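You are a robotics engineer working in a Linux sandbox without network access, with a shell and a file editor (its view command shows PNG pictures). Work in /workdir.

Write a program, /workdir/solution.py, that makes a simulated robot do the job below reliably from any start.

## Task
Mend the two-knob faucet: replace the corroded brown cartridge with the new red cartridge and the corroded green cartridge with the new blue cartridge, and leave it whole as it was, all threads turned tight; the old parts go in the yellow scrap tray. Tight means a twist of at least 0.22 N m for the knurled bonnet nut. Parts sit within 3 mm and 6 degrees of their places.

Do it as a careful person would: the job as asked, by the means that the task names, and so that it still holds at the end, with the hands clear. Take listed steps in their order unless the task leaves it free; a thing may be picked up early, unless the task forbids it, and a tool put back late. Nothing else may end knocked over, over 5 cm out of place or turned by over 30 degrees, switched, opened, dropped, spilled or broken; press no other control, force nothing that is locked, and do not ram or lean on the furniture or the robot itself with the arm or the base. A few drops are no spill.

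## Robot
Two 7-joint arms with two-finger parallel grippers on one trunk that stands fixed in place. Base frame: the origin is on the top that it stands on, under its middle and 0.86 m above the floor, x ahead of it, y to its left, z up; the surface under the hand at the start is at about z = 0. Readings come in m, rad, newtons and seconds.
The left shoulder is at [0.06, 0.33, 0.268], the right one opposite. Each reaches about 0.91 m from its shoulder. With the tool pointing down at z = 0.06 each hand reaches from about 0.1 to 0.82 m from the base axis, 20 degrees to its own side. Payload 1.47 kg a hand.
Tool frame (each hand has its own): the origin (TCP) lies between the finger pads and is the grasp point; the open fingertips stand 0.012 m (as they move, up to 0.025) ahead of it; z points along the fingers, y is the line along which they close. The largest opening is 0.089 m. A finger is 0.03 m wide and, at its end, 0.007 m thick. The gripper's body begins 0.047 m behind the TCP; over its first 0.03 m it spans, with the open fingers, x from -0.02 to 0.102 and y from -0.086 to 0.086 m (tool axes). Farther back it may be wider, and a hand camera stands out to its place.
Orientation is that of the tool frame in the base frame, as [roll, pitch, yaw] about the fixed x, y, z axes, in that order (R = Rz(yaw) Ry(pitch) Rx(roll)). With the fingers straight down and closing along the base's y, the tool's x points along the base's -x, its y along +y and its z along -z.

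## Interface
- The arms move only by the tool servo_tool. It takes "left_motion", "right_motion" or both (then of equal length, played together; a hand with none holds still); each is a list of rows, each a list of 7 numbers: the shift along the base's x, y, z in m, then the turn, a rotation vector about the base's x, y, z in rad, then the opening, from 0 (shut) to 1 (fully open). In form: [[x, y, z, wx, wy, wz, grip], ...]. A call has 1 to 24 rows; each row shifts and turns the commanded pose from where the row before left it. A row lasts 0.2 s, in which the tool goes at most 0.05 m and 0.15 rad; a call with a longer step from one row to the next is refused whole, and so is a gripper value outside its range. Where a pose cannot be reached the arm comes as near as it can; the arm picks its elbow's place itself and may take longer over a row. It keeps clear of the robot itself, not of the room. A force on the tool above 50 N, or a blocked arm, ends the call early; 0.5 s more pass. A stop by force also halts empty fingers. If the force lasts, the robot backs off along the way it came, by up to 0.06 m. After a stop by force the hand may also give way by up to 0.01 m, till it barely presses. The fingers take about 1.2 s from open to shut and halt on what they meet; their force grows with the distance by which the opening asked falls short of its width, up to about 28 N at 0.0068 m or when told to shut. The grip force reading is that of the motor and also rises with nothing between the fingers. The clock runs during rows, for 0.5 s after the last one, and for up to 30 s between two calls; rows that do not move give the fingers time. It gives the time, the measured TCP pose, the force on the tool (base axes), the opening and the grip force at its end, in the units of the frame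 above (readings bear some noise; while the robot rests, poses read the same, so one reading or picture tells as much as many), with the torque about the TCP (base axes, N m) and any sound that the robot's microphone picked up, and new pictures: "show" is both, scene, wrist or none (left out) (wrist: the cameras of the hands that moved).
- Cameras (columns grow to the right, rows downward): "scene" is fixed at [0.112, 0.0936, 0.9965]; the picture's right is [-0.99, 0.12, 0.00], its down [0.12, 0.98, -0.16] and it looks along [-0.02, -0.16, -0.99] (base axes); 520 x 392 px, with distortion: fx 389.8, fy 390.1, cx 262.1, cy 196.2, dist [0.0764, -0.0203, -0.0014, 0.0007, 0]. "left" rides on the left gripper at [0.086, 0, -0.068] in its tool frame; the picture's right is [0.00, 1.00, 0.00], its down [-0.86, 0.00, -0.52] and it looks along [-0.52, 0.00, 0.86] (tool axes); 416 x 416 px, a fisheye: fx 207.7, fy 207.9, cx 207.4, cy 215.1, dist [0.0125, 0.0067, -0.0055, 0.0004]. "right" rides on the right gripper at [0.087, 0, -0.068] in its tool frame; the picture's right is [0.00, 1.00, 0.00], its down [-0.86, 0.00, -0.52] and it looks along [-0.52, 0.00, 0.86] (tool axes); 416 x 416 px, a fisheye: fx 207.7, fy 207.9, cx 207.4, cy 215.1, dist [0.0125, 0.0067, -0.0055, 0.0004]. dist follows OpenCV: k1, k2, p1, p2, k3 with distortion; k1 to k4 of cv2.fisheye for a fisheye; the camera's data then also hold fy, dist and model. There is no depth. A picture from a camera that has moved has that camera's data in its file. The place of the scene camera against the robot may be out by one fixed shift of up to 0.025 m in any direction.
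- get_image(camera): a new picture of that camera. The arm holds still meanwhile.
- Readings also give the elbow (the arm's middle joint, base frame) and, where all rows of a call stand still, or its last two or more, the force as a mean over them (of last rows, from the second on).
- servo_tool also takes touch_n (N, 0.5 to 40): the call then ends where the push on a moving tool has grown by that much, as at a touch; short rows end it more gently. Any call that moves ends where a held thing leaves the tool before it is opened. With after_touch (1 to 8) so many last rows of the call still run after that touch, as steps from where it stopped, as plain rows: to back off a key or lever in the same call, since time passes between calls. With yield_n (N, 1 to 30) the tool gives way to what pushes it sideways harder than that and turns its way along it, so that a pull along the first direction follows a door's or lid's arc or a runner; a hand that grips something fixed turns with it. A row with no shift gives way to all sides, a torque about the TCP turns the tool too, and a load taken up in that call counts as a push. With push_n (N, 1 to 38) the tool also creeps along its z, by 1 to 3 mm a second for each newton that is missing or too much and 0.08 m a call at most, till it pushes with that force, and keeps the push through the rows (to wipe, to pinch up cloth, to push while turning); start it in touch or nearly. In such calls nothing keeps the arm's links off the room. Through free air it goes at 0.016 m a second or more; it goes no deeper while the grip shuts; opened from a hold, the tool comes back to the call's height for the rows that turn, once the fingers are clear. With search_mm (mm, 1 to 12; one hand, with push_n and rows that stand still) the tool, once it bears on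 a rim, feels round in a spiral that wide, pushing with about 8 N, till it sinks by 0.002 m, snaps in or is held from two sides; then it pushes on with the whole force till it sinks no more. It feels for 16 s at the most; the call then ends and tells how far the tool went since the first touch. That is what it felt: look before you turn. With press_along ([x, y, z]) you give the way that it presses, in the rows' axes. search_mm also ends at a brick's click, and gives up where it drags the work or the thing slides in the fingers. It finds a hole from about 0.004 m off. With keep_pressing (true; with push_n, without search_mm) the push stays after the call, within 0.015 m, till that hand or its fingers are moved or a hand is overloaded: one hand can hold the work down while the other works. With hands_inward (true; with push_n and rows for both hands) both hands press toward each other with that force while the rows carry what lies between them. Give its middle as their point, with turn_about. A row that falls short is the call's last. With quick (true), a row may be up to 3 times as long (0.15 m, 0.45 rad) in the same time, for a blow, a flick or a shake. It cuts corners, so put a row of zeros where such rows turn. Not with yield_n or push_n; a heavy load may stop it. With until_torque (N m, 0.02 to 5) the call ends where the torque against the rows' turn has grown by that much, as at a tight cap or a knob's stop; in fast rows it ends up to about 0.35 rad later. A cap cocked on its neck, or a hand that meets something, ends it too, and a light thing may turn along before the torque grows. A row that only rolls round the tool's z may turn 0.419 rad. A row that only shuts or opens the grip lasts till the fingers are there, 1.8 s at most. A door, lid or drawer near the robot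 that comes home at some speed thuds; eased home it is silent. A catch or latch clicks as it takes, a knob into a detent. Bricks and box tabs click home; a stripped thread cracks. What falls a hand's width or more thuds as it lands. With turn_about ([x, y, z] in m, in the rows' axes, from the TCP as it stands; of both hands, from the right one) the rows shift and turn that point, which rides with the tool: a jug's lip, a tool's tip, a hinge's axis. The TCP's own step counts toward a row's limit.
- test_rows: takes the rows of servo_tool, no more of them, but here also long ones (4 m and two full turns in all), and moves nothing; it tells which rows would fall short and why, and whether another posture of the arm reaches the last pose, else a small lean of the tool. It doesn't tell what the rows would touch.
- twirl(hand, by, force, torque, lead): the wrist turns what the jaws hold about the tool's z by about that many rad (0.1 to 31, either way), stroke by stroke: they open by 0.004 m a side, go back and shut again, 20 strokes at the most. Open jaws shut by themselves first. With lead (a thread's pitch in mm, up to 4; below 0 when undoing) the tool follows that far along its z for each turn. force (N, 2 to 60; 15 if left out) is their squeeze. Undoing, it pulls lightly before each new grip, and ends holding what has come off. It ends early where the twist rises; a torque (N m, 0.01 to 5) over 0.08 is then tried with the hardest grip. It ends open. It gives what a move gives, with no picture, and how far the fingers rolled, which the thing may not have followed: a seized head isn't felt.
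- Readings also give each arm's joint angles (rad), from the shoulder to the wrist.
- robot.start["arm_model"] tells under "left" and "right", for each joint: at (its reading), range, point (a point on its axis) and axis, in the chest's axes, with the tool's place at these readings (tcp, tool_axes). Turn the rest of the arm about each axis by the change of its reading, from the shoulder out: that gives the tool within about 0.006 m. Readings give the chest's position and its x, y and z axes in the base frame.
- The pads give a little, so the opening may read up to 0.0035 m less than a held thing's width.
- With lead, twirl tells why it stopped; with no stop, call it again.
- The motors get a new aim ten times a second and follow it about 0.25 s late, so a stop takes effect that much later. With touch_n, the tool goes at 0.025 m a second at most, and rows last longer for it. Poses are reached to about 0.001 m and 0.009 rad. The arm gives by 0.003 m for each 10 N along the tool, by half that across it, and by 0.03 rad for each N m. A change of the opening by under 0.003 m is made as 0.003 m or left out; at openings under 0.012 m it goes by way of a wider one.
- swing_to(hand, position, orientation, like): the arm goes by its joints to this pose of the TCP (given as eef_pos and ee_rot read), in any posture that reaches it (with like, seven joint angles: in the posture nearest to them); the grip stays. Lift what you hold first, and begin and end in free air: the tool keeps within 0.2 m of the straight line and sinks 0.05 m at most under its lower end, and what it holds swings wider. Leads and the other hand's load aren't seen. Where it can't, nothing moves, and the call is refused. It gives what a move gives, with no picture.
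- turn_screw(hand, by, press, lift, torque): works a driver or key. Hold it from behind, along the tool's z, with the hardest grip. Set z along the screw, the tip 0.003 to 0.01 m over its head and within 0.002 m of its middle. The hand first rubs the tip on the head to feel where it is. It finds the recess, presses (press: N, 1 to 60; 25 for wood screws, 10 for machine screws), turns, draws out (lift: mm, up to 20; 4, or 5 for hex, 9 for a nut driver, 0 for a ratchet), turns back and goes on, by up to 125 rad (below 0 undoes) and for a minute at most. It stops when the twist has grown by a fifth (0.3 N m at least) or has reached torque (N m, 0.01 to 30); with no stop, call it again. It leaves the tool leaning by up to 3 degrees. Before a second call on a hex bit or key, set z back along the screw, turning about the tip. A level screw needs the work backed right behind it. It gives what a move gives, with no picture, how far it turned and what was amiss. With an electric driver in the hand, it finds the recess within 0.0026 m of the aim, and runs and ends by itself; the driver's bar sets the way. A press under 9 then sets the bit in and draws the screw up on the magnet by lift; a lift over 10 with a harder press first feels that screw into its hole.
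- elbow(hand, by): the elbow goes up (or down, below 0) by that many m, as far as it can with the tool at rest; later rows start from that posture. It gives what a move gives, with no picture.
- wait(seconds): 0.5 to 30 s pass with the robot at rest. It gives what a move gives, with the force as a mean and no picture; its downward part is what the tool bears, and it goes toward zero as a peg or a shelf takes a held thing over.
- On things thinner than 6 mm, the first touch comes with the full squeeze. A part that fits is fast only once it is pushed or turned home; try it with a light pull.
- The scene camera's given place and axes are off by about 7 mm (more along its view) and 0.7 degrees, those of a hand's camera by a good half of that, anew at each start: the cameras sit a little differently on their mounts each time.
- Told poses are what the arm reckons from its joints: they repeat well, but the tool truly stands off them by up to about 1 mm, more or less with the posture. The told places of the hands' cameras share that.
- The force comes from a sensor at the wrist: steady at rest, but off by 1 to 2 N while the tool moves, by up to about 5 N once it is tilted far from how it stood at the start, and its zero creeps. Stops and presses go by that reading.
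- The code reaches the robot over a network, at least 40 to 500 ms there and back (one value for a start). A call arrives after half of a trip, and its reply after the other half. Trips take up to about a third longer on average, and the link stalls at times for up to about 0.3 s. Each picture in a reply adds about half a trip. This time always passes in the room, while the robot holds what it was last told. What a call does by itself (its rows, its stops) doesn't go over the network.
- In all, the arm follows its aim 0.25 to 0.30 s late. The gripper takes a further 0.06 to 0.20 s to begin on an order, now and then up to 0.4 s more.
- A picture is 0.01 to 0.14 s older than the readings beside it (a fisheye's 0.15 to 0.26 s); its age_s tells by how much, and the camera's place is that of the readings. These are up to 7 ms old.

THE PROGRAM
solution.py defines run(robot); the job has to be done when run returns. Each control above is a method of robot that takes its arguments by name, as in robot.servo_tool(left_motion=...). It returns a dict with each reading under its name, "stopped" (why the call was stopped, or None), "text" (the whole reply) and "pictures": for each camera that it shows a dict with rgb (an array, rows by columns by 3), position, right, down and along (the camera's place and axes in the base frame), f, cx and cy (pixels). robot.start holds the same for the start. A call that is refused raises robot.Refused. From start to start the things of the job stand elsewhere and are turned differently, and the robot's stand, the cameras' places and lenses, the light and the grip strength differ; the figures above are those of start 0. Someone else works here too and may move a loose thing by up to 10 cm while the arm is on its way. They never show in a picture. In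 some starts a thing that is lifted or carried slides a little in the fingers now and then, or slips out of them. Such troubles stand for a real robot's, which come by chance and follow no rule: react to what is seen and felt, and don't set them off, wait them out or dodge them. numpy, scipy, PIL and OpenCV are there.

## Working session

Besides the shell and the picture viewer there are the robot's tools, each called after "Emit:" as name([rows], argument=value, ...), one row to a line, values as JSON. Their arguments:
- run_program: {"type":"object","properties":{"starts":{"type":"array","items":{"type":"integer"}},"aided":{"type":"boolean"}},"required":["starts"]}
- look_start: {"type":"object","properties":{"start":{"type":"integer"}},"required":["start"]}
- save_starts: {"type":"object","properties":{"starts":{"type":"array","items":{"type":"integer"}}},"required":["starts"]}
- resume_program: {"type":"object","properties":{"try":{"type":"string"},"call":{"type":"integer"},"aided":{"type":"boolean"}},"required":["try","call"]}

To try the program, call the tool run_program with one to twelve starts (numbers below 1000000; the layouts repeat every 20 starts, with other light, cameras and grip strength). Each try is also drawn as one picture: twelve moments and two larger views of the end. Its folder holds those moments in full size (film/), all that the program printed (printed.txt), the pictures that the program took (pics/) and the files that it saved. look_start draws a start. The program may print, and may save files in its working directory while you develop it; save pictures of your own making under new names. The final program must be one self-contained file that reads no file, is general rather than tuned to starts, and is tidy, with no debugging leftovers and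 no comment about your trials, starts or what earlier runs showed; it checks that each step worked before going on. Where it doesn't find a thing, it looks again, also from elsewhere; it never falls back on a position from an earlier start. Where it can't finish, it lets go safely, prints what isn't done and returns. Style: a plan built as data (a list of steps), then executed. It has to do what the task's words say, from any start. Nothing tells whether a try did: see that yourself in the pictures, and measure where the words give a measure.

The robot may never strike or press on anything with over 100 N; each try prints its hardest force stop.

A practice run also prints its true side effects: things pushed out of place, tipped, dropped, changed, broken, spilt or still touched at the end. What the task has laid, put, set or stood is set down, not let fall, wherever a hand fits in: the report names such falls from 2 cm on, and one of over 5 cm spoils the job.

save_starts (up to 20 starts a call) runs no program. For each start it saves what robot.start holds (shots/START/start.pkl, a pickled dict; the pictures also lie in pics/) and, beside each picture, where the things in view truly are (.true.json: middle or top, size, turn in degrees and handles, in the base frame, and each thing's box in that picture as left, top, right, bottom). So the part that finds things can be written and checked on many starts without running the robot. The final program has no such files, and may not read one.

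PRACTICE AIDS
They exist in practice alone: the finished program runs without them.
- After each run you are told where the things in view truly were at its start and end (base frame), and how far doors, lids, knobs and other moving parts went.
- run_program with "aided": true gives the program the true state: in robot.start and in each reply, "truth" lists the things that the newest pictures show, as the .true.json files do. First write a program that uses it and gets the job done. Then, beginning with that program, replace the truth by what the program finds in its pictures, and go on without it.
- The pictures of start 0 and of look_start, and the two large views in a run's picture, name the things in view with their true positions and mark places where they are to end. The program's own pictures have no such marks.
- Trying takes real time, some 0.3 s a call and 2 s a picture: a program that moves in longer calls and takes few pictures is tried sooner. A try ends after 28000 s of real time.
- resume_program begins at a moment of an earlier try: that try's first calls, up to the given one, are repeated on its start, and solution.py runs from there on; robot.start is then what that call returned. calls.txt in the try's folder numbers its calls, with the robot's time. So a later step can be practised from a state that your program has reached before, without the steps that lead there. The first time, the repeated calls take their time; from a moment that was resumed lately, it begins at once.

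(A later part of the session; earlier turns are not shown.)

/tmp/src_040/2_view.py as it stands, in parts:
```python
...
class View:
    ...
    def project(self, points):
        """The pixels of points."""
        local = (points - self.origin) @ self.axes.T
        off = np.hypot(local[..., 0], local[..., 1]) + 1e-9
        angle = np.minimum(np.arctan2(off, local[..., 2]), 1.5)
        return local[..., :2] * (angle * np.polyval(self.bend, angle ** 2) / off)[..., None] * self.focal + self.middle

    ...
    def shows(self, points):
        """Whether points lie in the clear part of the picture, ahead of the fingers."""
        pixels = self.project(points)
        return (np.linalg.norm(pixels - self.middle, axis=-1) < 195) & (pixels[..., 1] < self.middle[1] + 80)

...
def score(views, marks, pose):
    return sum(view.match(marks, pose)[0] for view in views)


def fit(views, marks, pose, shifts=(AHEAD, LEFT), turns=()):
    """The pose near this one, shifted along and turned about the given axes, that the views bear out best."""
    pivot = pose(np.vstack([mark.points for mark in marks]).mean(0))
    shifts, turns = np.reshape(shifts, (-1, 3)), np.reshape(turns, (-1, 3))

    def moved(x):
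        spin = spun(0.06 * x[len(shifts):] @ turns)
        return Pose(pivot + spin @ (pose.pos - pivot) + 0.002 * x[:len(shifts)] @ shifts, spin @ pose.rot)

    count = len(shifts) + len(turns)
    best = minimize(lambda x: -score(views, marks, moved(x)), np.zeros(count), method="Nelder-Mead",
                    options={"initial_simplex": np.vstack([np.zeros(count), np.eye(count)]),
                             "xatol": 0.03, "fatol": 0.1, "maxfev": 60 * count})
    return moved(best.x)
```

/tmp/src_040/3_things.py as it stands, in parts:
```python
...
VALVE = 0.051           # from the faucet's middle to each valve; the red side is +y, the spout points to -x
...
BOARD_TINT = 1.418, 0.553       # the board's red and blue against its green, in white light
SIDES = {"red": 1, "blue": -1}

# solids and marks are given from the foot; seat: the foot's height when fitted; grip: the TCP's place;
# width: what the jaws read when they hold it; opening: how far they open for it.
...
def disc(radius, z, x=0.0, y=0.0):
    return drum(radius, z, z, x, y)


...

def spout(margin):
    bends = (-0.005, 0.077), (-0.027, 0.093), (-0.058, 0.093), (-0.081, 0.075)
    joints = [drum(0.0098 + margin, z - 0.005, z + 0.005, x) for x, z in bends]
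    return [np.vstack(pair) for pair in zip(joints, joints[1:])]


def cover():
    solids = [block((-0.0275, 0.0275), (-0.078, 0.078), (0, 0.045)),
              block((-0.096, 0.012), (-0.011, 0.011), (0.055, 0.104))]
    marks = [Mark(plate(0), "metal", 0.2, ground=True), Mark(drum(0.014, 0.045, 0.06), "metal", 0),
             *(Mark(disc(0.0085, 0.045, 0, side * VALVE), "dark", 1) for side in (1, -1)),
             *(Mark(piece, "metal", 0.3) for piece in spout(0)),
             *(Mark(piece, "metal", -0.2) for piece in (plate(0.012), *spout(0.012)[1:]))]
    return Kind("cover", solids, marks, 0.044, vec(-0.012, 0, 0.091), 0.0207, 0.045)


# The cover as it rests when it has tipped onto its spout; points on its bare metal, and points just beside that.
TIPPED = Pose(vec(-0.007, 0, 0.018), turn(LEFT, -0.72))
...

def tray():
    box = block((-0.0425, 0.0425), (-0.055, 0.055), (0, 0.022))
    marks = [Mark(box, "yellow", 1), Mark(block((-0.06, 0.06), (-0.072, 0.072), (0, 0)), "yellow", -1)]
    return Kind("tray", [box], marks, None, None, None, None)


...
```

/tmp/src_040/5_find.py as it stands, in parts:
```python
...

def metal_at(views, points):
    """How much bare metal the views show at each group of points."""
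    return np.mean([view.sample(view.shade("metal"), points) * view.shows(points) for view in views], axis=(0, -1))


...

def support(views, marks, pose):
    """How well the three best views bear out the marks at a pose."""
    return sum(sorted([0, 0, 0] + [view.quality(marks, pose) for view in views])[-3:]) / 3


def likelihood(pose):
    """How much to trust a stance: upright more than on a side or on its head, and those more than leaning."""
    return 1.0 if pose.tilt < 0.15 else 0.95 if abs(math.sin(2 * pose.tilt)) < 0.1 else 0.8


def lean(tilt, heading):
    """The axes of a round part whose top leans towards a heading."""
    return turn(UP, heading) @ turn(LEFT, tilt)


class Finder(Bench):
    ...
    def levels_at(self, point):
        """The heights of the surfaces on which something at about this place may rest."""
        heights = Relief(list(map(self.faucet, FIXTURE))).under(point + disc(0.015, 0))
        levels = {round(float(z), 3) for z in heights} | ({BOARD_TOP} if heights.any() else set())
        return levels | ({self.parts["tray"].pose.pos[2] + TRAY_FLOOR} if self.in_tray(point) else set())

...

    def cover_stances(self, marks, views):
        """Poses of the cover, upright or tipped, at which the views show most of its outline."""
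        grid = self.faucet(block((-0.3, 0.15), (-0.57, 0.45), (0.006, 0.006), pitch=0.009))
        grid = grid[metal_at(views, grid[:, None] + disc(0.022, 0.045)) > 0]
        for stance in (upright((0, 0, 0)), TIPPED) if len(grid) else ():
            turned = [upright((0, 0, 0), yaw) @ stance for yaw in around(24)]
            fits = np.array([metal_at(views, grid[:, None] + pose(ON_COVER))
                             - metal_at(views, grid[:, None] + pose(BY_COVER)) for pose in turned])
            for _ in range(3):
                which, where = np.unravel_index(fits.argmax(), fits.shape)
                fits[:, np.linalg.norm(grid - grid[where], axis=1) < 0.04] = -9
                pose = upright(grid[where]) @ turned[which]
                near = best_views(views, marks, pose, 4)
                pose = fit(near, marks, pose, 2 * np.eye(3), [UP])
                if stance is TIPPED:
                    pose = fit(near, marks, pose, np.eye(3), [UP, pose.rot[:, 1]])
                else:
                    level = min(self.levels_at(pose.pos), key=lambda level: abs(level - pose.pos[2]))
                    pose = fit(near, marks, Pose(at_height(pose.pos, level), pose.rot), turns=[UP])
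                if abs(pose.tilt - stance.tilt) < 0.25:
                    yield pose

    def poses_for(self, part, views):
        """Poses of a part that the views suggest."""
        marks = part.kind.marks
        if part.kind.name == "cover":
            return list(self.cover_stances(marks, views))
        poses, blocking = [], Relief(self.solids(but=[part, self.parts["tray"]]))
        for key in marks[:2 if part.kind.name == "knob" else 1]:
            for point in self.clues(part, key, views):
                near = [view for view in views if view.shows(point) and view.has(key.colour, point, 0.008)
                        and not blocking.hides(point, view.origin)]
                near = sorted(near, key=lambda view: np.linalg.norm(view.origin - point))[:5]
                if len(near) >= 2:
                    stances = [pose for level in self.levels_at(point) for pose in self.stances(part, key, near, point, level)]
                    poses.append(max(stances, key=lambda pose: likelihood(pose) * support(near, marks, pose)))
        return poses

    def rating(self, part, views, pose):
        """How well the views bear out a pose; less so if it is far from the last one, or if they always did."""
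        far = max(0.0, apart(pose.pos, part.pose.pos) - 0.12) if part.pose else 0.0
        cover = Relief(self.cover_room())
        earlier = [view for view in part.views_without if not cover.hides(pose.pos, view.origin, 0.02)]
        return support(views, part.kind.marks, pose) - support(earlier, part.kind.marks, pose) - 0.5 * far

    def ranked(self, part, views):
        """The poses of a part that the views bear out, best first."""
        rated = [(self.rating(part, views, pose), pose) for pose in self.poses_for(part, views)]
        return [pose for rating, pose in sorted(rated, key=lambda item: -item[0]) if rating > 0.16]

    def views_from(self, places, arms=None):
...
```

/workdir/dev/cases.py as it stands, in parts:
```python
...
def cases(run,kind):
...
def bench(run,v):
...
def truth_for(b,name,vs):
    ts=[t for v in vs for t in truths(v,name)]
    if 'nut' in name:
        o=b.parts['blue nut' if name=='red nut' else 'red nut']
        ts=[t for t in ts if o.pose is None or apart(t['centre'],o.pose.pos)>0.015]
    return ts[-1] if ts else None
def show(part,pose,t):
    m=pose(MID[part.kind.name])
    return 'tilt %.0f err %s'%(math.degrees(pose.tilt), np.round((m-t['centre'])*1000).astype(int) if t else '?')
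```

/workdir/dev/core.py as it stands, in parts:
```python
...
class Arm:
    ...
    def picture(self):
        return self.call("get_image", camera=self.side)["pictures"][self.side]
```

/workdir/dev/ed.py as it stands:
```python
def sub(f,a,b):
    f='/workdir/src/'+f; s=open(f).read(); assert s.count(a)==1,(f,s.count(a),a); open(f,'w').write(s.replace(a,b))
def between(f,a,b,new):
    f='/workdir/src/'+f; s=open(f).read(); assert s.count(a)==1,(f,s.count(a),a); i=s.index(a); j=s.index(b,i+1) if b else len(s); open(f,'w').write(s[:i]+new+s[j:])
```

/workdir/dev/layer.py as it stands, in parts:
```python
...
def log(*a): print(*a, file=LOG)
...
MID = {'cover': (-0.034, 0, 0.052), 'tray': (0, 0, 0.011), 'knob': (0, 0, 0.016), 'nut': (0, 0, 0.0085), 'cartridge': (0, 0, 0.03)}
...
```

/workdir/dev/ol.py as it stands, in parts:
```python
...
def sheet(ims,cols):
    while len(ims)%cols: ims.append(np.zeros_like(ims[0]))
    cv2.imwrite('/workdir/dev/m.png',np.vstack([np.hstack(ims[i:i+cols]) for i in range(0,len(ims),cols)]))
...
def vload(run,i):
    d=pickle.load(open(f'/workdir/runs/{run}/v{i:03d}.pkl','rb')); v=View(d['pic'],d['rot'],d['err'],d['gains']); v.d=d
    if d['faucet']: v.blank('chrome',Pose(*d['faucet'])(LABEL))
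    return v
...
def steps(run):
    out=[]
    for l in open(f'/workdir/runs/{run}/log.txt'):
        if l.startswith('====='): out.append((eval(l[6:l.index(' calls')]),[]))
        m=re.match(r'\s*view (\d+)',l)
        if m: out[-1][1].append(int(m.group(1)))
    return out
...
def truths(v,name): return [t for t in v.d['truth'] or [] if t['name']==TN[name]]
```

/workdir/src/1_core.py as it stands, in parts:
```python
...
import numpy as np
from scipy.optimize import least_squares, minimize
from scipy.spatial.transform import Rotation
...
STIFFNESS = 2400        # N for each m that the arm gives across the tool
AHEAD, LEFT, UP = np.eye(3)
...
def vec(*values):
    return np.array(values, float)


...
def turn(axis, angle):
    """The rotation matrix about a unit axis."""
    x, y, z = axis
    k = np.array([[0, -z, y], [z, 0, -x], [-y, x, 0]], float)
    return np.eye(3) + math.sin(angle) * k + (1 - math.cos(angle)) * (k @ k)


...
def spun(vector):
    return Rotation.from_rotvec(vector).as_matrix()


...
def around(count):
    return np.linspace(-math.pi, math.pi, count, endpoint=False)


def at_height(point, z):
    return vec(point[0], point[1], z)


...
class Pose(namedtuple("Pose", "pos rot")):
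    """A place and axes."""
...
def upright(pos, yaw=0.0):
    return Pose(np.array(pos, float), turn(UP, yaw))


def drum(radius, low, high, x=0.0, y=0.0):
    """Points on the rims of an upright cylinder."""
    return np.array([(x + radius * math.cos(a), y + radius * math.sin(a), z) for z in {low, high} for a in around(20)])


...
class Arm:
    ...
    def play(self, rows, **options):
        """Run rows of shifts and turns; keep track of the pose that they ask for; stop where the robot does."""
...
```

```bash
cd /workdir; cat > dev/edge.py <<'E'
exec(open('/workdir/dev/rk.py').read())
from scipy.ndimage import map_coordinates, gaussian_filter

def pieces(line):
    line=np.array(line,float)
    return np.stack([line[:-1], line[1:]], 1)
def arc(r, z, y, a, b, n): return pieces([(r*math.cos(t), y+r*math.sin(t), z) for t in np.linspace(a,b,n+1)])
RIM=np.vstack([arc(0.0275,0.045,VALVE,0,math.pi,7),arc(0.0275,0.045,-VALVE,math.pi,math.tau,7),
   *[pieces(np.linspace((x,-VALVE,0.045),(x,VALVE,0.045),8)) for x in (-0.0275,0.0275)]])
HOLES=np.vstack([arc(0.0085,0.045,s*VALVE,0,math.tau,8) for s in (1,-1)])
bends=np.array([(-0.005, 0.077), (-0.027, 0.093), (-0.058, 0.093), (-0.081, 0.075)])
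SP=np.vstack([pieces([(x,s*0.0103,np.interp(-x,-bends[:,0],bends[:,1])) for x in np.linspace(-0.005,-0.081,9)]) for s in (1,-1)])
EDGES=np.vstack([RIM,HOLES,SP]); GROUP=np.array([0]*len(RIM)+[1]*len(HOLES)+[2]*len(SP))
C=0.25
class Edges:
    CELL=vec(0.002,0.002,0.004); SIZE=(220,220,36)
    def __init__(self,views,middle):
        self.corner=at_height(middle,0.012)-(0.22,0.22,0)
        grid=self.corner+self.CELL*np.moveaxis(np.indices(self.SIZE),0,-1)
        total,count=np.zeros(self.SIZE,np.complex64),np.zeros(self.SIZE,np.float32)
        for view in views:
            image=np.log(view.picture['rgb'].astype(np.float32)+20)
            for k in range(self.SIZE[2]):
                pix=view.project(grid[:,:,k]).astype(np.float32)
                shown=(np.linalg.norm(pix-view.middle,axis=-1)<195)&(pix[...,1]<view.middle[1]+80)
                level=cv2.remap(image,pix,None,cv2.INTER_LINEAR)
                slope=cv2.Sobel(level,-1,0,1)+1j*cv2.Sobel(level,-1,1,0)
                total[:,:,k]+=shown*(slope**2).sum(2)/((abs(slope)**2).sum(2)+3*C)
                count[:,:,k]+=shown
        self.field=-total/np.maximum(count,2)
        self.soft=gaussian_filter(self.field,(1.5,1.5,0.7))
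    def at(self,pose,field):
        e=pose(EDGES); d=(e[:,1]-e[:,0])@(1,1j,0)
        v=map_coordinates(field,((e.mean(1)-self.corner)/self.CELL).T,order=1)
        return (v*np.conj(d/(abs(d)+1e-9))**2).real
    def search(self,n=8):
        coarse=np.pad(self.soft[::2,::2,::2],((30,30),(30,30),(4,4)))
        bins=[(coarse*np.exp(-2j*a)).real.astype(np.float32) for a in np.arange(12)*math.pi/12]
        out=[]; poses=[upright((0,0,0),yaw)@Pose(vec(0,0,0.0275*math.sin(t)),turn(LEFT,-t)) for yaw in around(48) for t in (0,0.36,0.72)]
        best=np.full((110,110,7),-9.,np.float32); which=np.zeros(best.shape,int)
        for i,pose in enumerate(poses):
            e=pose(EDGES); b=np.round(np.angle((e[:,1]-e[:,0])@(1,1j,0))*12/math.pi).astype(int)%12
            idx=np.round((e.mean(1)-(0,0,0.012))/(2*self.CELL)).astype(int)+(30,30,4)
            s=sum(bins[k][x:x+110,y:y+110,z:z+7] for k,(x,y,z) in zip(b,idx))
            which[s>best]=i; best=np.maximum(best,s)
        for _ in range(n):
            x,y,z=np.unravel_index(best.argmax(),best.shape); sc=best[x,y,z]/len(EDGES)
            out.append((sc,upright(at_height(self.corner,0)+2*self.CELL*(x,y,z))@poses[which[x,y,z]]))
            best[max(0,x-3):x+4,max(0,y-3):y+4]=-9
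        return out
    def refine(self,pose):
        for field in (self.soft,self.field):
            pivot=pose((-0.02,0,0.055)); p0=pose
            def moved(x):
                spin=spun(0.06*x[3:]); return Pose(pivot+spin@(p0.pos-pivot)+0.003*x[:3],spin@p0.rot)
            r=minimize(lambda x:-self.at(moved(x),field).mean(),np.zeros(6),method='Nelder-Mead',options={'initial_simplex':np.vstack([np.zeros(6),np.eye(6)]),'xatol':0.05,'fatol':1e-3,'maxfev':400})
            pose=moved(r.x)
        return pose
def one(run,ids,n=6):
    vs=[vload(run,i) for i in ids]; b=bench(run,vs[-1]); part=b.parts['cover']; t=truth_for(b,'cover',vs)
    t0=time.process_time(); E=Edges(vs,vec(*t['centre'])+(0.04,-0.05,0)); t1=time.process_time(); r=E.search(n); t2=time.process_time()
    res=[]
    for k,(sc,p) in enumerate(r):
        p=E.refine(p); a=E.at(p,E.field); res.append((a.mean(),k,[a[GROUP==g].mean() for g in range(3)],p))
    res.sort(key=lambda x:-x[0])
    wrong=[x for x in res if np.linalg.norm(x[3](MID['cover'])-t['centre'])>0.008]
    f=lambda x:'%.2f #%d %s %s yaw %.0f'%(x[0],x[1],np.round(x[2],2),show(part,x[3],t),(math.degrees(math.atan2(x[3].rot[0,1],-x[3].rot[1,1]))+90-t['yaw']+180)%360-180)
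    print(run,ids[0],len(ids),'tt',t['tilt'],'|',f(res[0]),'| wrong',f(wrong[0]) if wrong else '','%.1f %.1f %.1f'%(t1-t0,t2-t1,time.process_time()-t2))
E
cat > /tmp/a.py <<'E'
exec(open('/workdir/dev/edge.py').read())
for run,i,n in (('040_start78',38,3),('040_start78',41,3),('040_start78',44,8),('040_start78',52,3),('031_start53',94,3),('031_start53',97,8),('033_start53',4,3),('031_start47',49,3),('031_start47',52,8),('031_start50',41,3),('031_start56',43,3),('037_start63',3,3)):
    one(run,list(range(i,i+n)))
E
python3 /tmp/a.py
```

```text
040_start78 38 3 tt 31 | 0.56 #1 [0.53 0.66 0.53] tilt 33 err [-1  1 -3] yaw 0 | wrong 0.27 #2 [0.33 0.03 0.39] tilt 21 err [183   2  -1] yaw -8 1.0 1.2 0.1
040_start78 41 3 tt 31 | 0.54 #0 [0.59 0.54 0.47] tilt 30 err [0 0 0] yaw -0 | wrong 0.32 #3 [0.31 0.09 0.6 ] tilt 15 err [166 -55  39] yaw -14 0.9 1.2 0.1
040_start78 44 8 tt 31 | 0.37 #5 [0.41 0.35 0.31] tilt 30 err [-1  0  1] yaw 0 | wrong 0.23 #4 [0.35 0.03 0.21] tilt 39 err [200 -61 -11] yaw -15 2.3 1.2 0.1
040_start78 52 3 tt 31 | 0.55 #1 [0.55 0.57 0.55] tilt 33 err [-1  0 -3] yaw -1 | wrong 0.31 #2 [0.37 0.24 0.26] tilt 20 err [132 -65  20] yaw -10 0.9 1.2 0.1
031_start53 94 3 tt 40 | 0.48 #1 [0.47 0.44 0.55] tilt 40 err [-1  0  1] yaw -1 | wrong 0.32 #4 [0.38 0.1  0.43] tilt 44 err [127 100  33] yaw 178 1.0 1.2 0.1
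031_start53 97 8 tt 40 | 0.59 #0 [0.61 0.63 0.51] tilt 39 err [-1 -2  1] yaw 0 | wrong 0.31 #4 [0.28 0.31 0.37] tilt 45 err [ 14  -2 -13] yaw 14 2.4 1.3 0.1
033_start53 4 3 tt 41 | 0.57 #0 [0.6  0.54 0.54] tilt 40 err [ 0 -1  2] yaw 0 | wrong 0.28 #2 [0.29 0.01 0.51] tilt 35 err [138 138 -30] yaw 178 0.9 1.2 0.1
031_start47 49 3 tt 0 | 0.67 #1 [0.61 0.78 0.65] tilt 0 err [ 0  1 -1] yaw -1 | wrong 0.31 #5 [0.43 0.18 0.23] tilt 49 err [ 69  11 -12] yaw 1 0.9 1.2 0.1
031_start47 52 8 tt 0 | 0.48 #2 [0.48 0.69 0.27] tilt 8 err [ 2 -2  5] yaw -0 | wrong 0.29 #1 [0.48 0.18 0.05] tilt 38 err [67 64 16] yaw -0 2.3 1.1 0.1
031_start50 41 3 tt 0 | 0.63 #1 [0.55 0.85 0.54] tilt 4 err [ 1  0 -3] yaw -0 | wrong 0.47 #5 [ 0.56  0.84 -0.08] tilt 1 err [69  0  0] yaw 180 0.9 1.0 0.1
031_start56 43 3 tt 0 | 0.71 #1 [0.6  0.88 0.73] tilt 4 err [ 0 -1  0] yaw 0 | wrong 0.51 #4 [0.57 0.89 0.  ] tilt 0 err [  0 -69  -5] yaw -180 0.9 1.1 0.1
037_start63 3 3 tt 0 | 0.69 #2 [0.66 0.87 0.58] tilt 3 err [-1  0  0] yaw 0 | wrong 0.32 #5 [0.11 0.54 0.48] tilt 14 err [ 77  -7 -10] yaw -80 0.9 1.1 0.1
```

```bash
cd /workdir; cat > /tmp/e.py <<'E'
exec(open('/workdir/dev/ed.py').read())
sub('1_core.py','from scipy.optimize','from scipy.ndimage import gaussian_filter, map_coordinates\nfrom scipy.optimize')
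between('2_view.py','def fit(views',None,'''def refine(merit, pose, pivot, shifts, turns):
    """The pose near this one, shifted along and turned about the given axes, that has the most merit."""
    shifts, turns = np.reshape(shifts, (-1, 3)), np.reshape(turns, (-1, 3))

    def moved(x):
        spin = spun(0.06 * x[len(shifts):] @ turns)
        return Pose(pivot + spin @ (pose.pos - pivot) + 0.002 * x[:len(shifts)] @ shifts, spin @ pose.rot)

    count = len(shifts) + len(turns)
    best = minimize(lambda x: -merit(moved(x)), np.zeros(count), method="Nelder-Mead",
                    options={"initial_simplex": np.vstack([np.zeros(count), np.eye(count)]),
                             "xatol": 0.03, "fatol": 0.1, "maxfev": 60 * count})
    return moved(best.x)


def fit(views, marks, pose, shifts=(AHEAD, LEFT), turns=()):
    """The pose near this one at which the views bear out the marks best."""
    pivot = pose(np.vstack([mark.points for mark in marks]).mean(0))
    return refine(lambda pose: score(views, marks, pose), pose, pivot, shifts, turns)


class Edges:
    """The level edges round a place on which several views agree; they show a thing that mirrors its surroundings.

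    The way an edge runs is kept as a complex number with twice its angle. Outlines are pairs of points.
    """
    CELL, SIZE = vec(0.002, 0.002, 0.004), np.array([220, 220, 40])

    def __init__(self, views, middle):
        self.corner = at_height(middle - self.CELL * self.SIZE / 2, 0)
        grid = self.corner + self.CELL * np.moveaxis(np.indices(self.SIZE), 0, -1)
        total, count = np.zeros(self.SIZE, np.complex64), np.zeros(self.SIZE, np.float32)
        for view in views:
            image = np.log(view.picture["rgb"].astype(np.float32) + 20)
            pixels, shown = view.project(grid).astype(np.float32), view.shows(grid)
            for k in range(self.SIZE[2]):
                level = cv2.remap(image, pixels[:, :, k], None, cv2.INTER_LINEAR)
                slope = cv2.Sobel(level, -1, 0, 1) + 1j * cv2.Sobel(level, -1, 1, 0)
                total[:, :, k] -= shown[:, :, k] * (slope ** 2).sum(2) / ((abs(slope) ** 2).sum(2) + 0.75)
            count += shown
        self.sharp = total / np.maximum(count, 2)
        self.soft = gaussian_filter(self.sharp, (1.5, 1.5, 0.7))

    @staticmethod
    def runs(outline):
        return np.angle((outline[:, 1] - outline[:, 0]) @ (1, 1j, 0))

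    def agreement(self, outline, field):
        """How well a field of edges bears out an outline, from -1 to 1."""
        found = map_coordinates(field, ((outline.mean(1) - self.corner) / self.CELL).T, order=1)
        return float((found * np.exp(-2j * self.runs(outline))).real.mean())

    def search(self, outline, stances, count):
        """The best fits of an outline, begun from wherever one of these stances can be shifted onto edges."""
        pad, size = np.array([30, 30, 4]), (*self.SIZE[:2] // 2, 9)
        coarse = np.pad(self.soft[::2, ::2, ::2], pad[:, None])
        ways = [(coarse * np.exp(-1j * math.tau * way / 12)).real.astype(np.float32) for way in range(12)]
        best, which = np.full(size, -np.inf), np.zeros(size, int)
        for index, stance in enumerate(stances):
            cells = np.round(stance(outline).mean(1) / (2 * self.CELL)).astype(int) + pad
            votes = sum(ways[round(run / math.pi * 12) % 12][x:x + size[0], y:y + size[1], z:z + size[2]]
                        for run, (x, y, z) in zip(self.runs(stance(outline)), cells))
            which, best = np.where(votes > best, index, which), np.maximum(votes, best)
        for _ in range(count):
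            x, y, z = np.unravel_index(best.argmax(), size)
            best[max(0, x - 3):x + 4, max(0, y - 3):y + 4] = -np.inf
            pose = upright(self.corner + 2 * self.CELL * (x, y, z)) @ stances[which[x, y, z]]
            for field in (self.soft, self.sharp):
                pose = refine(lambda pose: 100 * self.agreement(pose(outline), field), pose,
                              pose(outline).mean((0, 1)), np.eye(3), np.eye(3))
            yield pose
''')
between('3_things.py','def spout(margin)','def cover()','''def spout(margin):
    joints = [drum(0.0098 + margin, z - 0.005, z + 0.005, x) for x, z in SPOUT]
    return [np.vstack(pair) for pair in zip(joints, joints[1:])]


''')
sub('3_things.py','''SIDES = {"red": 1, "blue": -1}
''','''SIDES = {"red": 1, "blue": -1}
SPOUT = (-0.005, 0.077), (-0.027, 0.093), (-0.058, 0.093), (-0.081, 0.075)     # x and z of its bends, on the cover
''')
between('3_things.py','# The cover as it rests','def tray()','''def chords(*lines, count):
    """Lines through points, each cut into so many pairs of points at even steps."""
    pairs = []
    for line in map(np.array, lines):
        lengths = np.cumsum([0, *np.linalg.norm(np.diff(line, axis=0), axis=1)])
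        points = np.transpose([np.interp(np.linspace(0, lengths[-1], count + 1), lengths, axis) for axis in line.T])
        pairs += zip(points, points[1:])
    return np.array(pairs)


def cover_outlines():
    """The edges of the cover's top, of its holes, and of the spout's flanks."""
    rim, holes = disc(0.0275, 0.045), [disc(0.0085, 0.045, 0, side * VALVE) for side in (1, -1)]
    rim = [*rim[:11] - VALVE * LEFT, *rim[10:] + VALVE * LEFT, rim[0] + VALVE * LEFT, rim[0] - VALVE * LEFT]
    return [chords(rim, count=30), chords(*([*hole, hole[0]] for hole in holes), count=8),
            chords(*([(x, side * 0.0103, z) for x, z in SPOUT] for side in (1, -1)), count=8)]


''')
between('5_find.py','def metal_at','def support','')
between('5_find.py','    def cover_stances','    def poses_for','''    def cover_poses(self, cover, views):
        """Poses of the cover, upright or tipped towards its spout, whose outlines the views bear out; best first."""
        edges, outlines, rated = Edges(views, cover.pose.pos), cover_outlines(), []
        stances = [Pose(0.0275 * math.sin(tilt) * UP, lean(-tilt, yaw)) for yaw in around(48) for tilt in (0, 0.36, 0.72)]
        for pose in edges.search(np.vstack(outlines), stances, 20):
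            shown = [edges.agreement(pose(outline), edges.sharp) for outline in outlines]
            if pose.tilt < 0.15:
                top = pose(0.045 * UP)
                level = min(self.levels_at(top), key=lambda level: abs(top[2] - 0.045 - level))
                pose = upright(at_height(top, level), math.atan2(pose.rot[1, 0], pose.rot[0, 0]))
            rated.append((np.mean(shown) + min(shown), pose))
        return best_first(rated, 0.55)

''')
sub('5_find.py','''        marks = part.kind.marks
        if part.kind.name == "cover":
            return list(self.cover_stances(marks, views))
        poses, blocking = [], Relief''','''        marks, poses = part.kind.marks, []
        blocking = Relief''')
sub('5_find.py','''        rated = [(self.rating(part, views, pose), pose) for pose in self.poses_for(part, views)]
        return [pose for rating, pose in sorted(rated, key=lambda item: -item[0]) if rating > 0.16]
''','''        if part.kind.name == "cover":
            return self.cover_poses(part, views)
        return best_first([(self.rating(part, views, pose), pose) for pose in self.poses_for(part, views)], 0.16)
''')
sub('5_find.py','def likelihood','''def best_first(rated, least):
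    """The poses whose ratings are over the least, best first."""
    return [pose for rating, pose in sorted(rated, key=lambda item: -item[0]) if rating > least]


def likelihood''')
E
python3 /tmp/e.py; dev/build.sh; cat > /tmp/a.py <<'E'
exec(open('/workdir/dev/rk.py').read())
_bf=best_first
def best_first(rated,least):
    global R; R=sorted(rated,key=lambda x:-x[0]); return _bf(rated,least)
def one(run,ids):
    vs=[vload(run,i) for i in ids]; b=bench(run,vs[-1]); part=b.parts['cover']; t=truth_for(b,'cover',vs)
    if not t: return
    part.pose=upright(vec(*t['centre'])+(0.05,-0.06,0))
    t0=time.process_time(); b.ranked(part,vs)
    wrong=[x for x in R if np.linalg.norm(x[1](MID['cover'])-t['centre'])>0.008]
    f=lambda x:'%.2f %s yaw %.0f'%(x[0],show(part,x[1],t),(math.degrees(math.atan2(x[1].rot[0,1],-x[1].rot[1,1]))+90-t['yaw']+180)%360-180)
    print(run,ids[0],len(ids),'tt',t['tilt'],'|',f(R[0]),'| wrong',f(wrong[0]) if wrong else '','%.1fs'%(time.process_time()-t0))
for run,k in (('040_start78',9),('031_start53',4),('033_start53',2),('031_start47',3),('031_start50',3),('031_start56',2),('037_start63',1),('029_start41',3)):
    for name,ids in [c for c in cases(run,'ranked') if c[0]=='cover'][:k]:
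        try: one(run,ids)
        except KeyError as e: print(run,'old',e)
E
python3 /tmp/a.py
```

```text
1923 solution.py
040_start78 38 3 tt 31 | 1.08 tilt 33 err [-1  1 -2] yaw 1 | wrong 0.50 tilt 58 err [169  16  17] yaw -12 3.6s
040_start78 41 3 tt 31 | 0.96 tilt 32 err [-1  0 -1] yaw -0 | wrong 0.41 tilt 15 err [167 -55  39] yaw -14 3.5s
040_start78 44 8 tt 31 | 0.68 tilt 34 err [-1 -1 -1] yaw -0 | wrong 0.34 tilt 54 err [ 205 -181  -34] yaw -7 5.2s
040_start78 52 3 tt 31 | 1.07 tilt 34 err [-1  0 -3] yaw -1 | wrong 0.55 tilt 55 err [ 44 -24 -22] yaw -86 3.2s
040_start78 55 8 tt 31 | 1.06 tilt 24 err [ 0 -1  3] yaw -0 | wrong 0.56 tilt 83 err [176  14 -12] yaw -6 5.6s
040_start78 63 3 tt 31 | 1.12 tilt 32 err [-1  1 -2] yaw 0 | wrong 0.53 tilt 54 err [ 31 -25 -18] yaw -93 3.1s
040_start78 66 8 tt 31 | 0.60 tilt 33 err [-1  0 -2] yaw 0 | wrong 0.35 tilt 57 err [ 189 -164  -23] yaw -1 5.5s
040_start78 74 8 tt 31 | 1.06 tilt 28 err [-2  0  0] yaw 0 | wrong 0.79 tilt 90 err [147  90  -6] yaw 172 5.5s
040_start78 82 3 tt 31 | 1.03 tilt 34 err [-1  0 -3] yaw 0 | wrong 0.42 tilt 57 err [200   3  -3] yaw -14 3.3s
031_start53 94 3 tt 40 | 0.93 tilt 41 err [-1  0  2] yaw 0 | wrong 0.71 tilt 82 err [79 87 -7] yaw 7 3.2s
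031_start53 97 8 tt 40 | 1.11 tilt 36 err [-2 -1  2] yaw -0 | wrong 0.62 tilt 44 err [ 14  -1 -14] yaw 15 5.5s
031_start53 105 3 tt 40 | 0.69 tilt 36 err [  4   0 -12] yaw 6 | wrong 0.69 tilt 36 err [  4   0 -12] yaw 6 3.2s
031_start53 108 3 tt 40 | 0.73 tilt 41 err [ 0  8 -1] yaw 6 | wrong 0.73 tilt 41 err [ 0  8 -1] yaw 6 3.2s
033_start53 4 3 tt 41 | 1.08 tilt 41 err [ 0 -1  2] yaw -0 | wrong 0.56 tilt 0 err [-48  -3  17] yaw -179 3.1s
033_start53 7 3 tt 41 | 1.05 tilt 41 err [ 0 -1  3] yaw 0 | wrong 0.55 tilt 66 err [66 94 -2] yaw 2 3.1s
031_start47 49 3 tt 0 | 1.30 tilt 0 err [0 1 0] yaw -0 | wrong 0.72 tilt 15 err [  7  -3 -11] yaw 8 3.1s
031_start47 52 8 tt 0 | 0.75 tilt 9 err [3 0 6] yaw -0 | wrong 0.41 tilt 47 err [ 57 -12  49] yaw 4 5.3s
031_start47 60 3 tt 0 | 1.37 tilt 0 err [0 0 0] yaw -1 | wrong 0.75 tilt 82 err [76 55  3] yaw -0 3.2s
031_start50 41 3 tt 0 | 1.16 tilt 0 err [1 0 0] yaw -0 | wrong 0.51 tilt 15 err [ 7 18 23] yaw -4 3.1s
031_start50 44 3 tt 0 | 0.84 tilt 0 err [19 19  0] yaw -5 | wrong 0.84 tilt 0 err [19 19  0] yaw -5 3.3s
031_start50 47 8 tt 0 | 0.80 tilt 0 err [3 0 0] yaw -0 | wrong 0.60 tilt 10 err [ 69   1 -10] yaw -67 5.7s
031_start56 43 3 tt 0 | 1.35 tilt 0 err [ 0 -1  0] yaw 0 | wrong 0.56 tilt 70 err [137  55 -21] yaw -94 3.5s
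031_start56 81 3 tt 0 | 1.29 tilt 0 err [ 0 -1  0] yaw 0 | wrong 0.55 tilt 0 err [  0 -69   0] yaw -180 3.4s
037_start63 3 3 tt 0 | 1.25 tilt 0 err [-1  0  0] yaw 0 | wrong 0.61 tilt 16 err [70 -2 -9] yaw -71 3.3s
029_start41 16 3 tt 0 | 1.28 tilt 0 err [1 1 0] yaw 0 | wrong 0.46 tilt 0 err [  2 -67   0] yaw 180 3.3s
029_start41 20 3 tt 0 | 1.30 tilt 0 err [0 1 0] yaw 0 | wrong 0.58 tilt 63 err [137  74 -26] yaw -90 3.3s
029_start41 24 3 tt 0 | 1.34 tilt 0 err [0 1 0] yaw 0 | wrong 0.55 tilt 0 err [  2 -67   0] yaw -180 3.1s
```

```bash
cd /workdir; cat > /tmp/a.py <<'E'
exec(open('/workdir/dev/rk.py').read())
ims=[]
for run,i in (('031_start50',44),('031_start53',105),('031_start53',108)):
    vs=[vload(run,k) for k in range(i,i+3)]; b=bench(run,vs[-1]); part=b.parts['cover']; t=truth_for(b,'cover',vs)
    print(run,[(v.d['pos'].round(2).tolist(),[x['centre'] for x in truths(v,'cover')],bool(v.shows(vec(*t['centre'])))) for v in vs])
    part.pose=upright(vec(*t['centre'])+(0.05,-0.06,0)); p=b.ranked(part,vs)[0]
    for v in vs:
        im=v.picture['rgb'][:,:,::-1].copy()
        for a,c in v.project(p(np.vstack(cover_outlines()))): cv2.line(im,tuple(np.round(a).astype(int).tolist()),tuple(np.round(c).astype(int).tolist()),(0,255,0),1)
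        ims.append(im)
sheet(ims,3)
E
python3 /tmp/a.py
```

```text
031_start50 [([0.49, 0.13, 0.36], [[0.101, -0.101, 0.052]], True), ([0.49, 0.13, 0.36], [[0.101, -0.101, 0.052]], True), ([0.49, 0.13, 0.36], [[0.101, -0.101, 0.052]], False)]
031_start53 [([0.21, 0.01, 0.24], [[0.304, -0.209, 0.047]], True), ([0.21, 0.01, 0.24], [[0.304, -0.209, 0.047]], True), ([0.2, 0.01, 0.24], [[0.304, -0.209, 0.047]], False)]
031_start53 [([0.21, 0.01, 0.24], [[0.304, -0.209, 0.047]], True), ([0.21, 0.01, 0.24], [[0.304, -0.209, 0.047]], True), ([0.2, 0.01, 0.24], [[0.304, -0.209, 0.047]], False)]
```

View /workdir/dev/m.png

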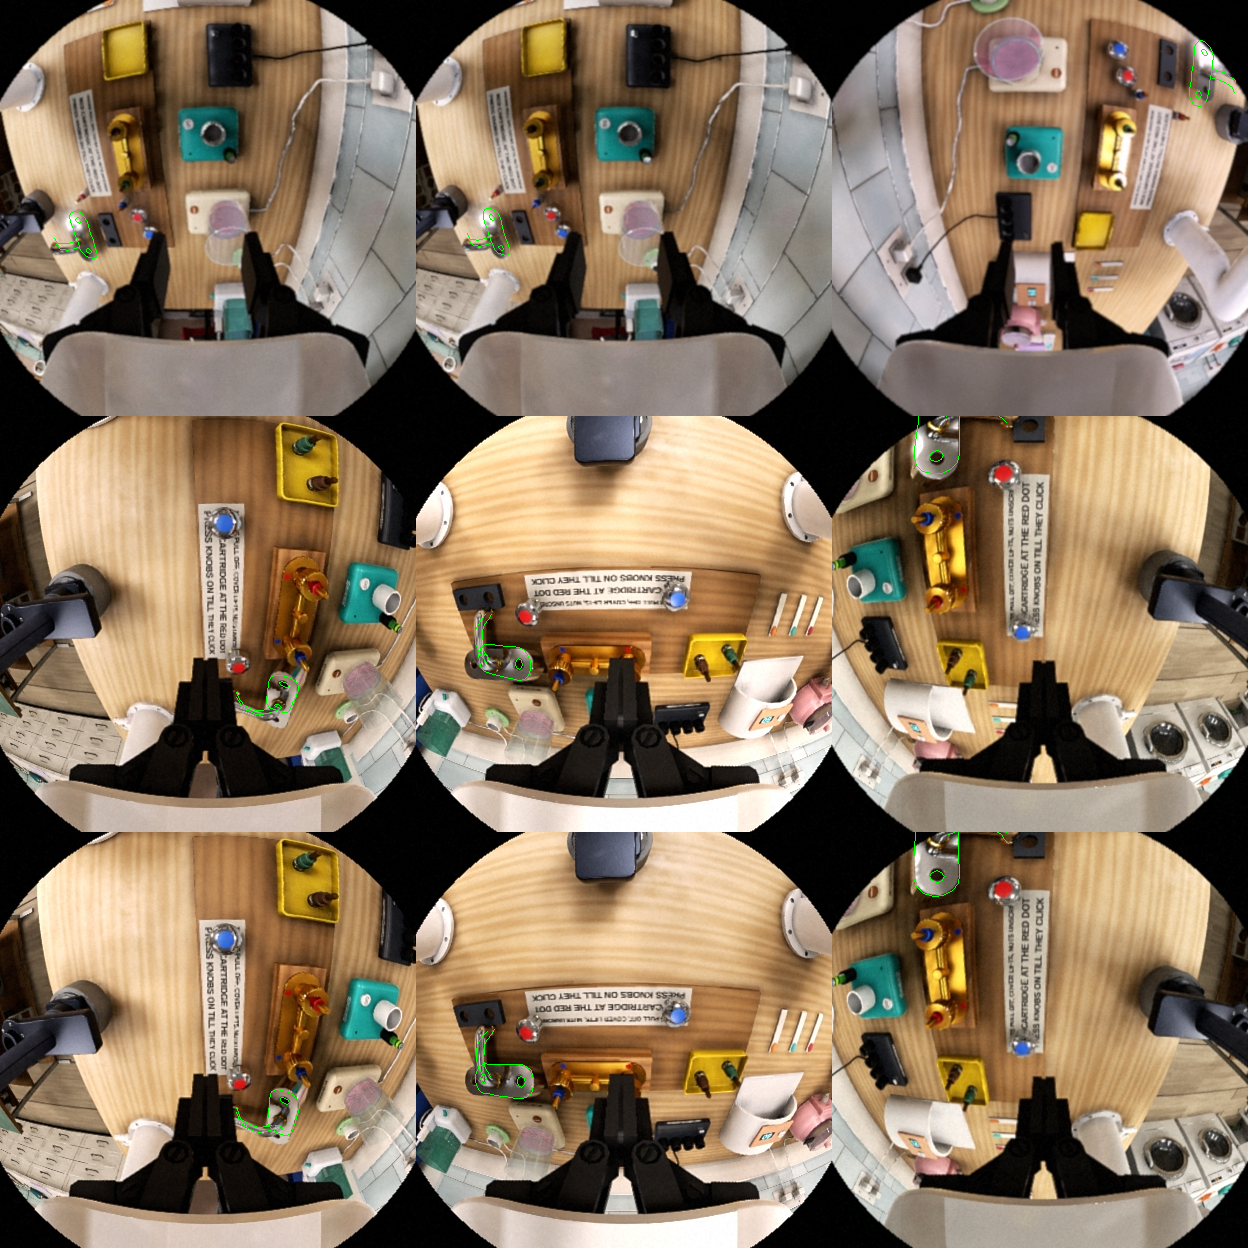

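```bash
cd /workdir; cat > /tmp/e.py <<'E'
exec(open('/workdir/dev/ed.py').read())
sub('5_find.py','''            rated.append((np.mean(shown) + min(shown), pose))
''','''            if pose.tilt < 0.9:
                rated.append((np.mean(shown) + min(shown), pose))
''')
E
python3 /tmp/e.py; grep -h "SLIDE -0.02 35" runs/040_start60/log.txt | sed -e 's/  */ /g' | cut -c1-330; grep -h "SLIDE -0.02 35" runs/040_*/log.txt | sed -e 's/.* g 0.0[0-9]* //; s/\[[^]]*\]//g' | awk '{print $(NF-3),$(NF-2),$(NF-1),$NF}' | head -32 | paste - - ; grep -h -A1 "#.* 13 \[\|#.* 13  \[" runs/040_start{60,65,67}/log.txt | grep -A1 "Tz.* g 0.03[56]" | sed -e 's/  */ /g' | cut -c1-100 | head -30
```

```text
 #505 l SLIDE -0.02 35 [0.2879 0.0698 0.137 ] -> [0.2878 0.0708 0.137 ] g 0.0 137:5/2 137:10/2 137:14/3 137:20/5 137:22/2 137:27/3 137:30/2 137:1/1!(left hand): the force on the tool passed its limit at 50 N (the readings are from after the [] 137:6/3 137:10/2 137:13/3 137:18/2 137:22/3 137:28/4 137:31/4 137:35/4 137:1/1
 #821 l SLIDE -0.02 35 [ 0.2895 -0.033 0.1372] -> [ 0.2892 -0.0327 0.1372] g 0.0 137:4/2 137:10/4 137:12/3 137:16/1 137:20/3 137:25/3 137:28/2 137:33/4 137:37/3 137:0/0
 #966 r SLIDE -0.02 35 [0.2878 0.0702 0.1474] -> [0.2872 0.0696 0.1467] g 0.0 147:4/1 147:9/2 147:13/4 147:18/2 147:22/3 147:27/4 146:28/2!['heard: snap'] 146:34/4 146:37/3 147:1/1
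 #1014 r SLIDE -0.02 35 [ 0.2884 -0.031 0.1474] -> [ 0.2877 -0.0318 0.1464] g 0.0 147:4/1 147:10/2 147:14/4 147:19/3 147:23/3 146:25/2!['heard: snap'] 146:29/3 146:34/3 146:37/2 146:2/1
136:30/4 136:34/2 136:39/4 136:1/0	136:31/3 136:35/4 136:39/3 136:0/1
146:25/4! 146:31/4 146:36/4 146:3/2	146:26/3! 146:29/2 146:35/4 146:3/1
137:28/4 137:31/4 137:35/4 137:1/1	137:28/2 137:33/4 137:37/3 137:0/0
146:28/2! 146:34/4 146:37/3 147:1/1	146:29/3 146:34/3 146:37/2 146:2/1
136:31/4 136:35/4 136:40/4 137:1/0	136:31/4 136:33/3 136:39/5 137:2/1
146:28/4! 146:31/4 146:36/3 146:3/1	146:32/4 146:33/1 146:40/4 146:2/0
136:31/4 136:33/2 136:40/5 136:1/0	137:28/5 137:31/3 137:37/5 137:1/1
146:29/3 146:32/2 146:39/3 147:3/2	146:30/4! 146:32/1 146:38/4 146:0/0
136:27/3 136:30/3 136:35/4 136:1/0	136:29/5 136:31/2 136:37/4 137:1/0
146:31/4! 146:33/2 146:41/6 146:4/1	146:28/3 146:30/1 146:36/4 146:2/2
136:27/3 136:31/2 136:37/3 136:1/1	136:30/6 135:30/0 135:37/3 136:1/1
146:28/3! 146:32/4 146:38/5 146:4/1	146:29/3 146:33/2 146:37/4 146:0/1
136:29/3 136:34/4 136:38/4 136:1/1	136:30/4 136:35/4 136:37/3 136:1/1
147:30/4 147:32/2 147:38/3 147:4/3	146:28/2 146:35/5 146:36/1 146:0/0
137:29/3 137:33/3 136:39/4 137:1/1	136:27/3 136:31/3 136:37/5 137:1/1
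146:26/2 146:30/2 146:37/6 146:3/1	146:31/4! 146:33/1 146:40/4 146:3/1
 #358 l t504 13 [0.2873 0.0688 0.0926] j7 2.15 F [-4.8, -1.9, 1.1] Tz -0.02 g 0.0355 
 #359 l t504 1 [0.2872 0.0693 0.093 ] j7 2.15 F [-0.1, -4.0, -7.2] Tz 0.0 g 0.0355 
--
--
 #370 l t524 1 [0.2883 0.0712 0.0936] j7 -2.30 F [-0.2, 2.5, 0.8] Tz 0.0 g 0.0358 
 #371 l t527 13 [0.2877 0.0699 0.0946] j7 2.49 F [-1.9, 0.1, 0.8] Tz 0.03 g 0.0358 
 #372 l t528 1 [0.2877 0.0699 0.0946] j7 2.49 F [-0.3, -3.6, -8.1] Tz 0.01 g 0.0358 
--
--
 #378 l t540 13 [0.2879 0.0702 0.0957] j7 2.50 F [-3.4, -0.7, -0.1] Tz 0.01 g 0.0368 
 #379 l t540 1 [0.2884 0.0702 0.0987] j7 2.50 F [0.1, -0.4, -0.7] Tz 0.0 g 0.0368 
--
--
 #617 l t835 13 [ 0.2873 -0.0326 0.0947] j7 2.51 F [-1.8, 3.0, 1.1] Tz -0.03 g 0.0358 
 #618 l t836 1 [ 0.2873 -0.0326 0.0947] j7 2.51 F [-1.6, 1.2, -6.8] Tz 0.0 g 0.0358 
--
 #625 l t848 13 [ 0.2878 -0.0342 0.0972] j7 2.52 F [-2.2, -1.9, -1.2] Tz 0.01 g 0.0368 
 #626 l t849 1 [ 0.2884 -0.0338 0.0987] j7 2.52 F [-1.3, -1.2, -1.6] Tz 0.01 g 0.0368 
--
--
 #846 l t1116 13 [ 0.2908 -0.0334 0.1545] j7 2.69 F [0.2, 0.5, -1.5] Tz 0.02 g 0.0368 
 #847 l t1117 1 [ 0.2907 -0.0333 0.1544] j7 2.68 F [0.3, 0.3, -1.2] Tz 0.01 g 0.0368 
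--
--
 #359 l t556 13 [0.2861 0.0713 0.0923] j7 2.37 F [-2.1, -4.0, 0.1] Tz -0.03 g 0.0356 
 #360 l t557 1 [0.286 0.0718 0.0923] j7 2.38 F [0.1, -5.8, -6.7] Tz 0.02 g 0.0356 
--
--
 #367 l t570 13 [0.286 0.0714 0.0935] j7 2.48 F [-2.0, -4.0, -0.1] Tz -0.03 g 0.036 
 #368 l t571 1 [0.286 0.0715 0.0935] j7 2.48 F [0.5, -7.0, -7.6] Tz -0.01 g 0.036 
```

```bash
cd /workdir; cat > /tmp/e.py <<'E'
exec(open('/workdir/dev/ed.py').read())
between('1_core.py','''        for _ in range(40):
            if -np.sign(by)''','''        if np.linalg.norm(self.force) > 3:''','''        for _ in range(60):
            resistance = -np.sign(by) * self.force[2]
            if resistance > most or (goal - self.pos[2]) * by <= 0:
                break
            step = math.copysign(0.0025 if resistance < 25 else 0.0012, by)
            told += self.play([vec(*self.force[:2] / STIFFNESS, step, 0, 0, 0)])["text"]
''')
E
python3 /tmp/e.py; dev/build.sh; cp -r src /tmp/src_045
```

```text
1926 solution.py
```

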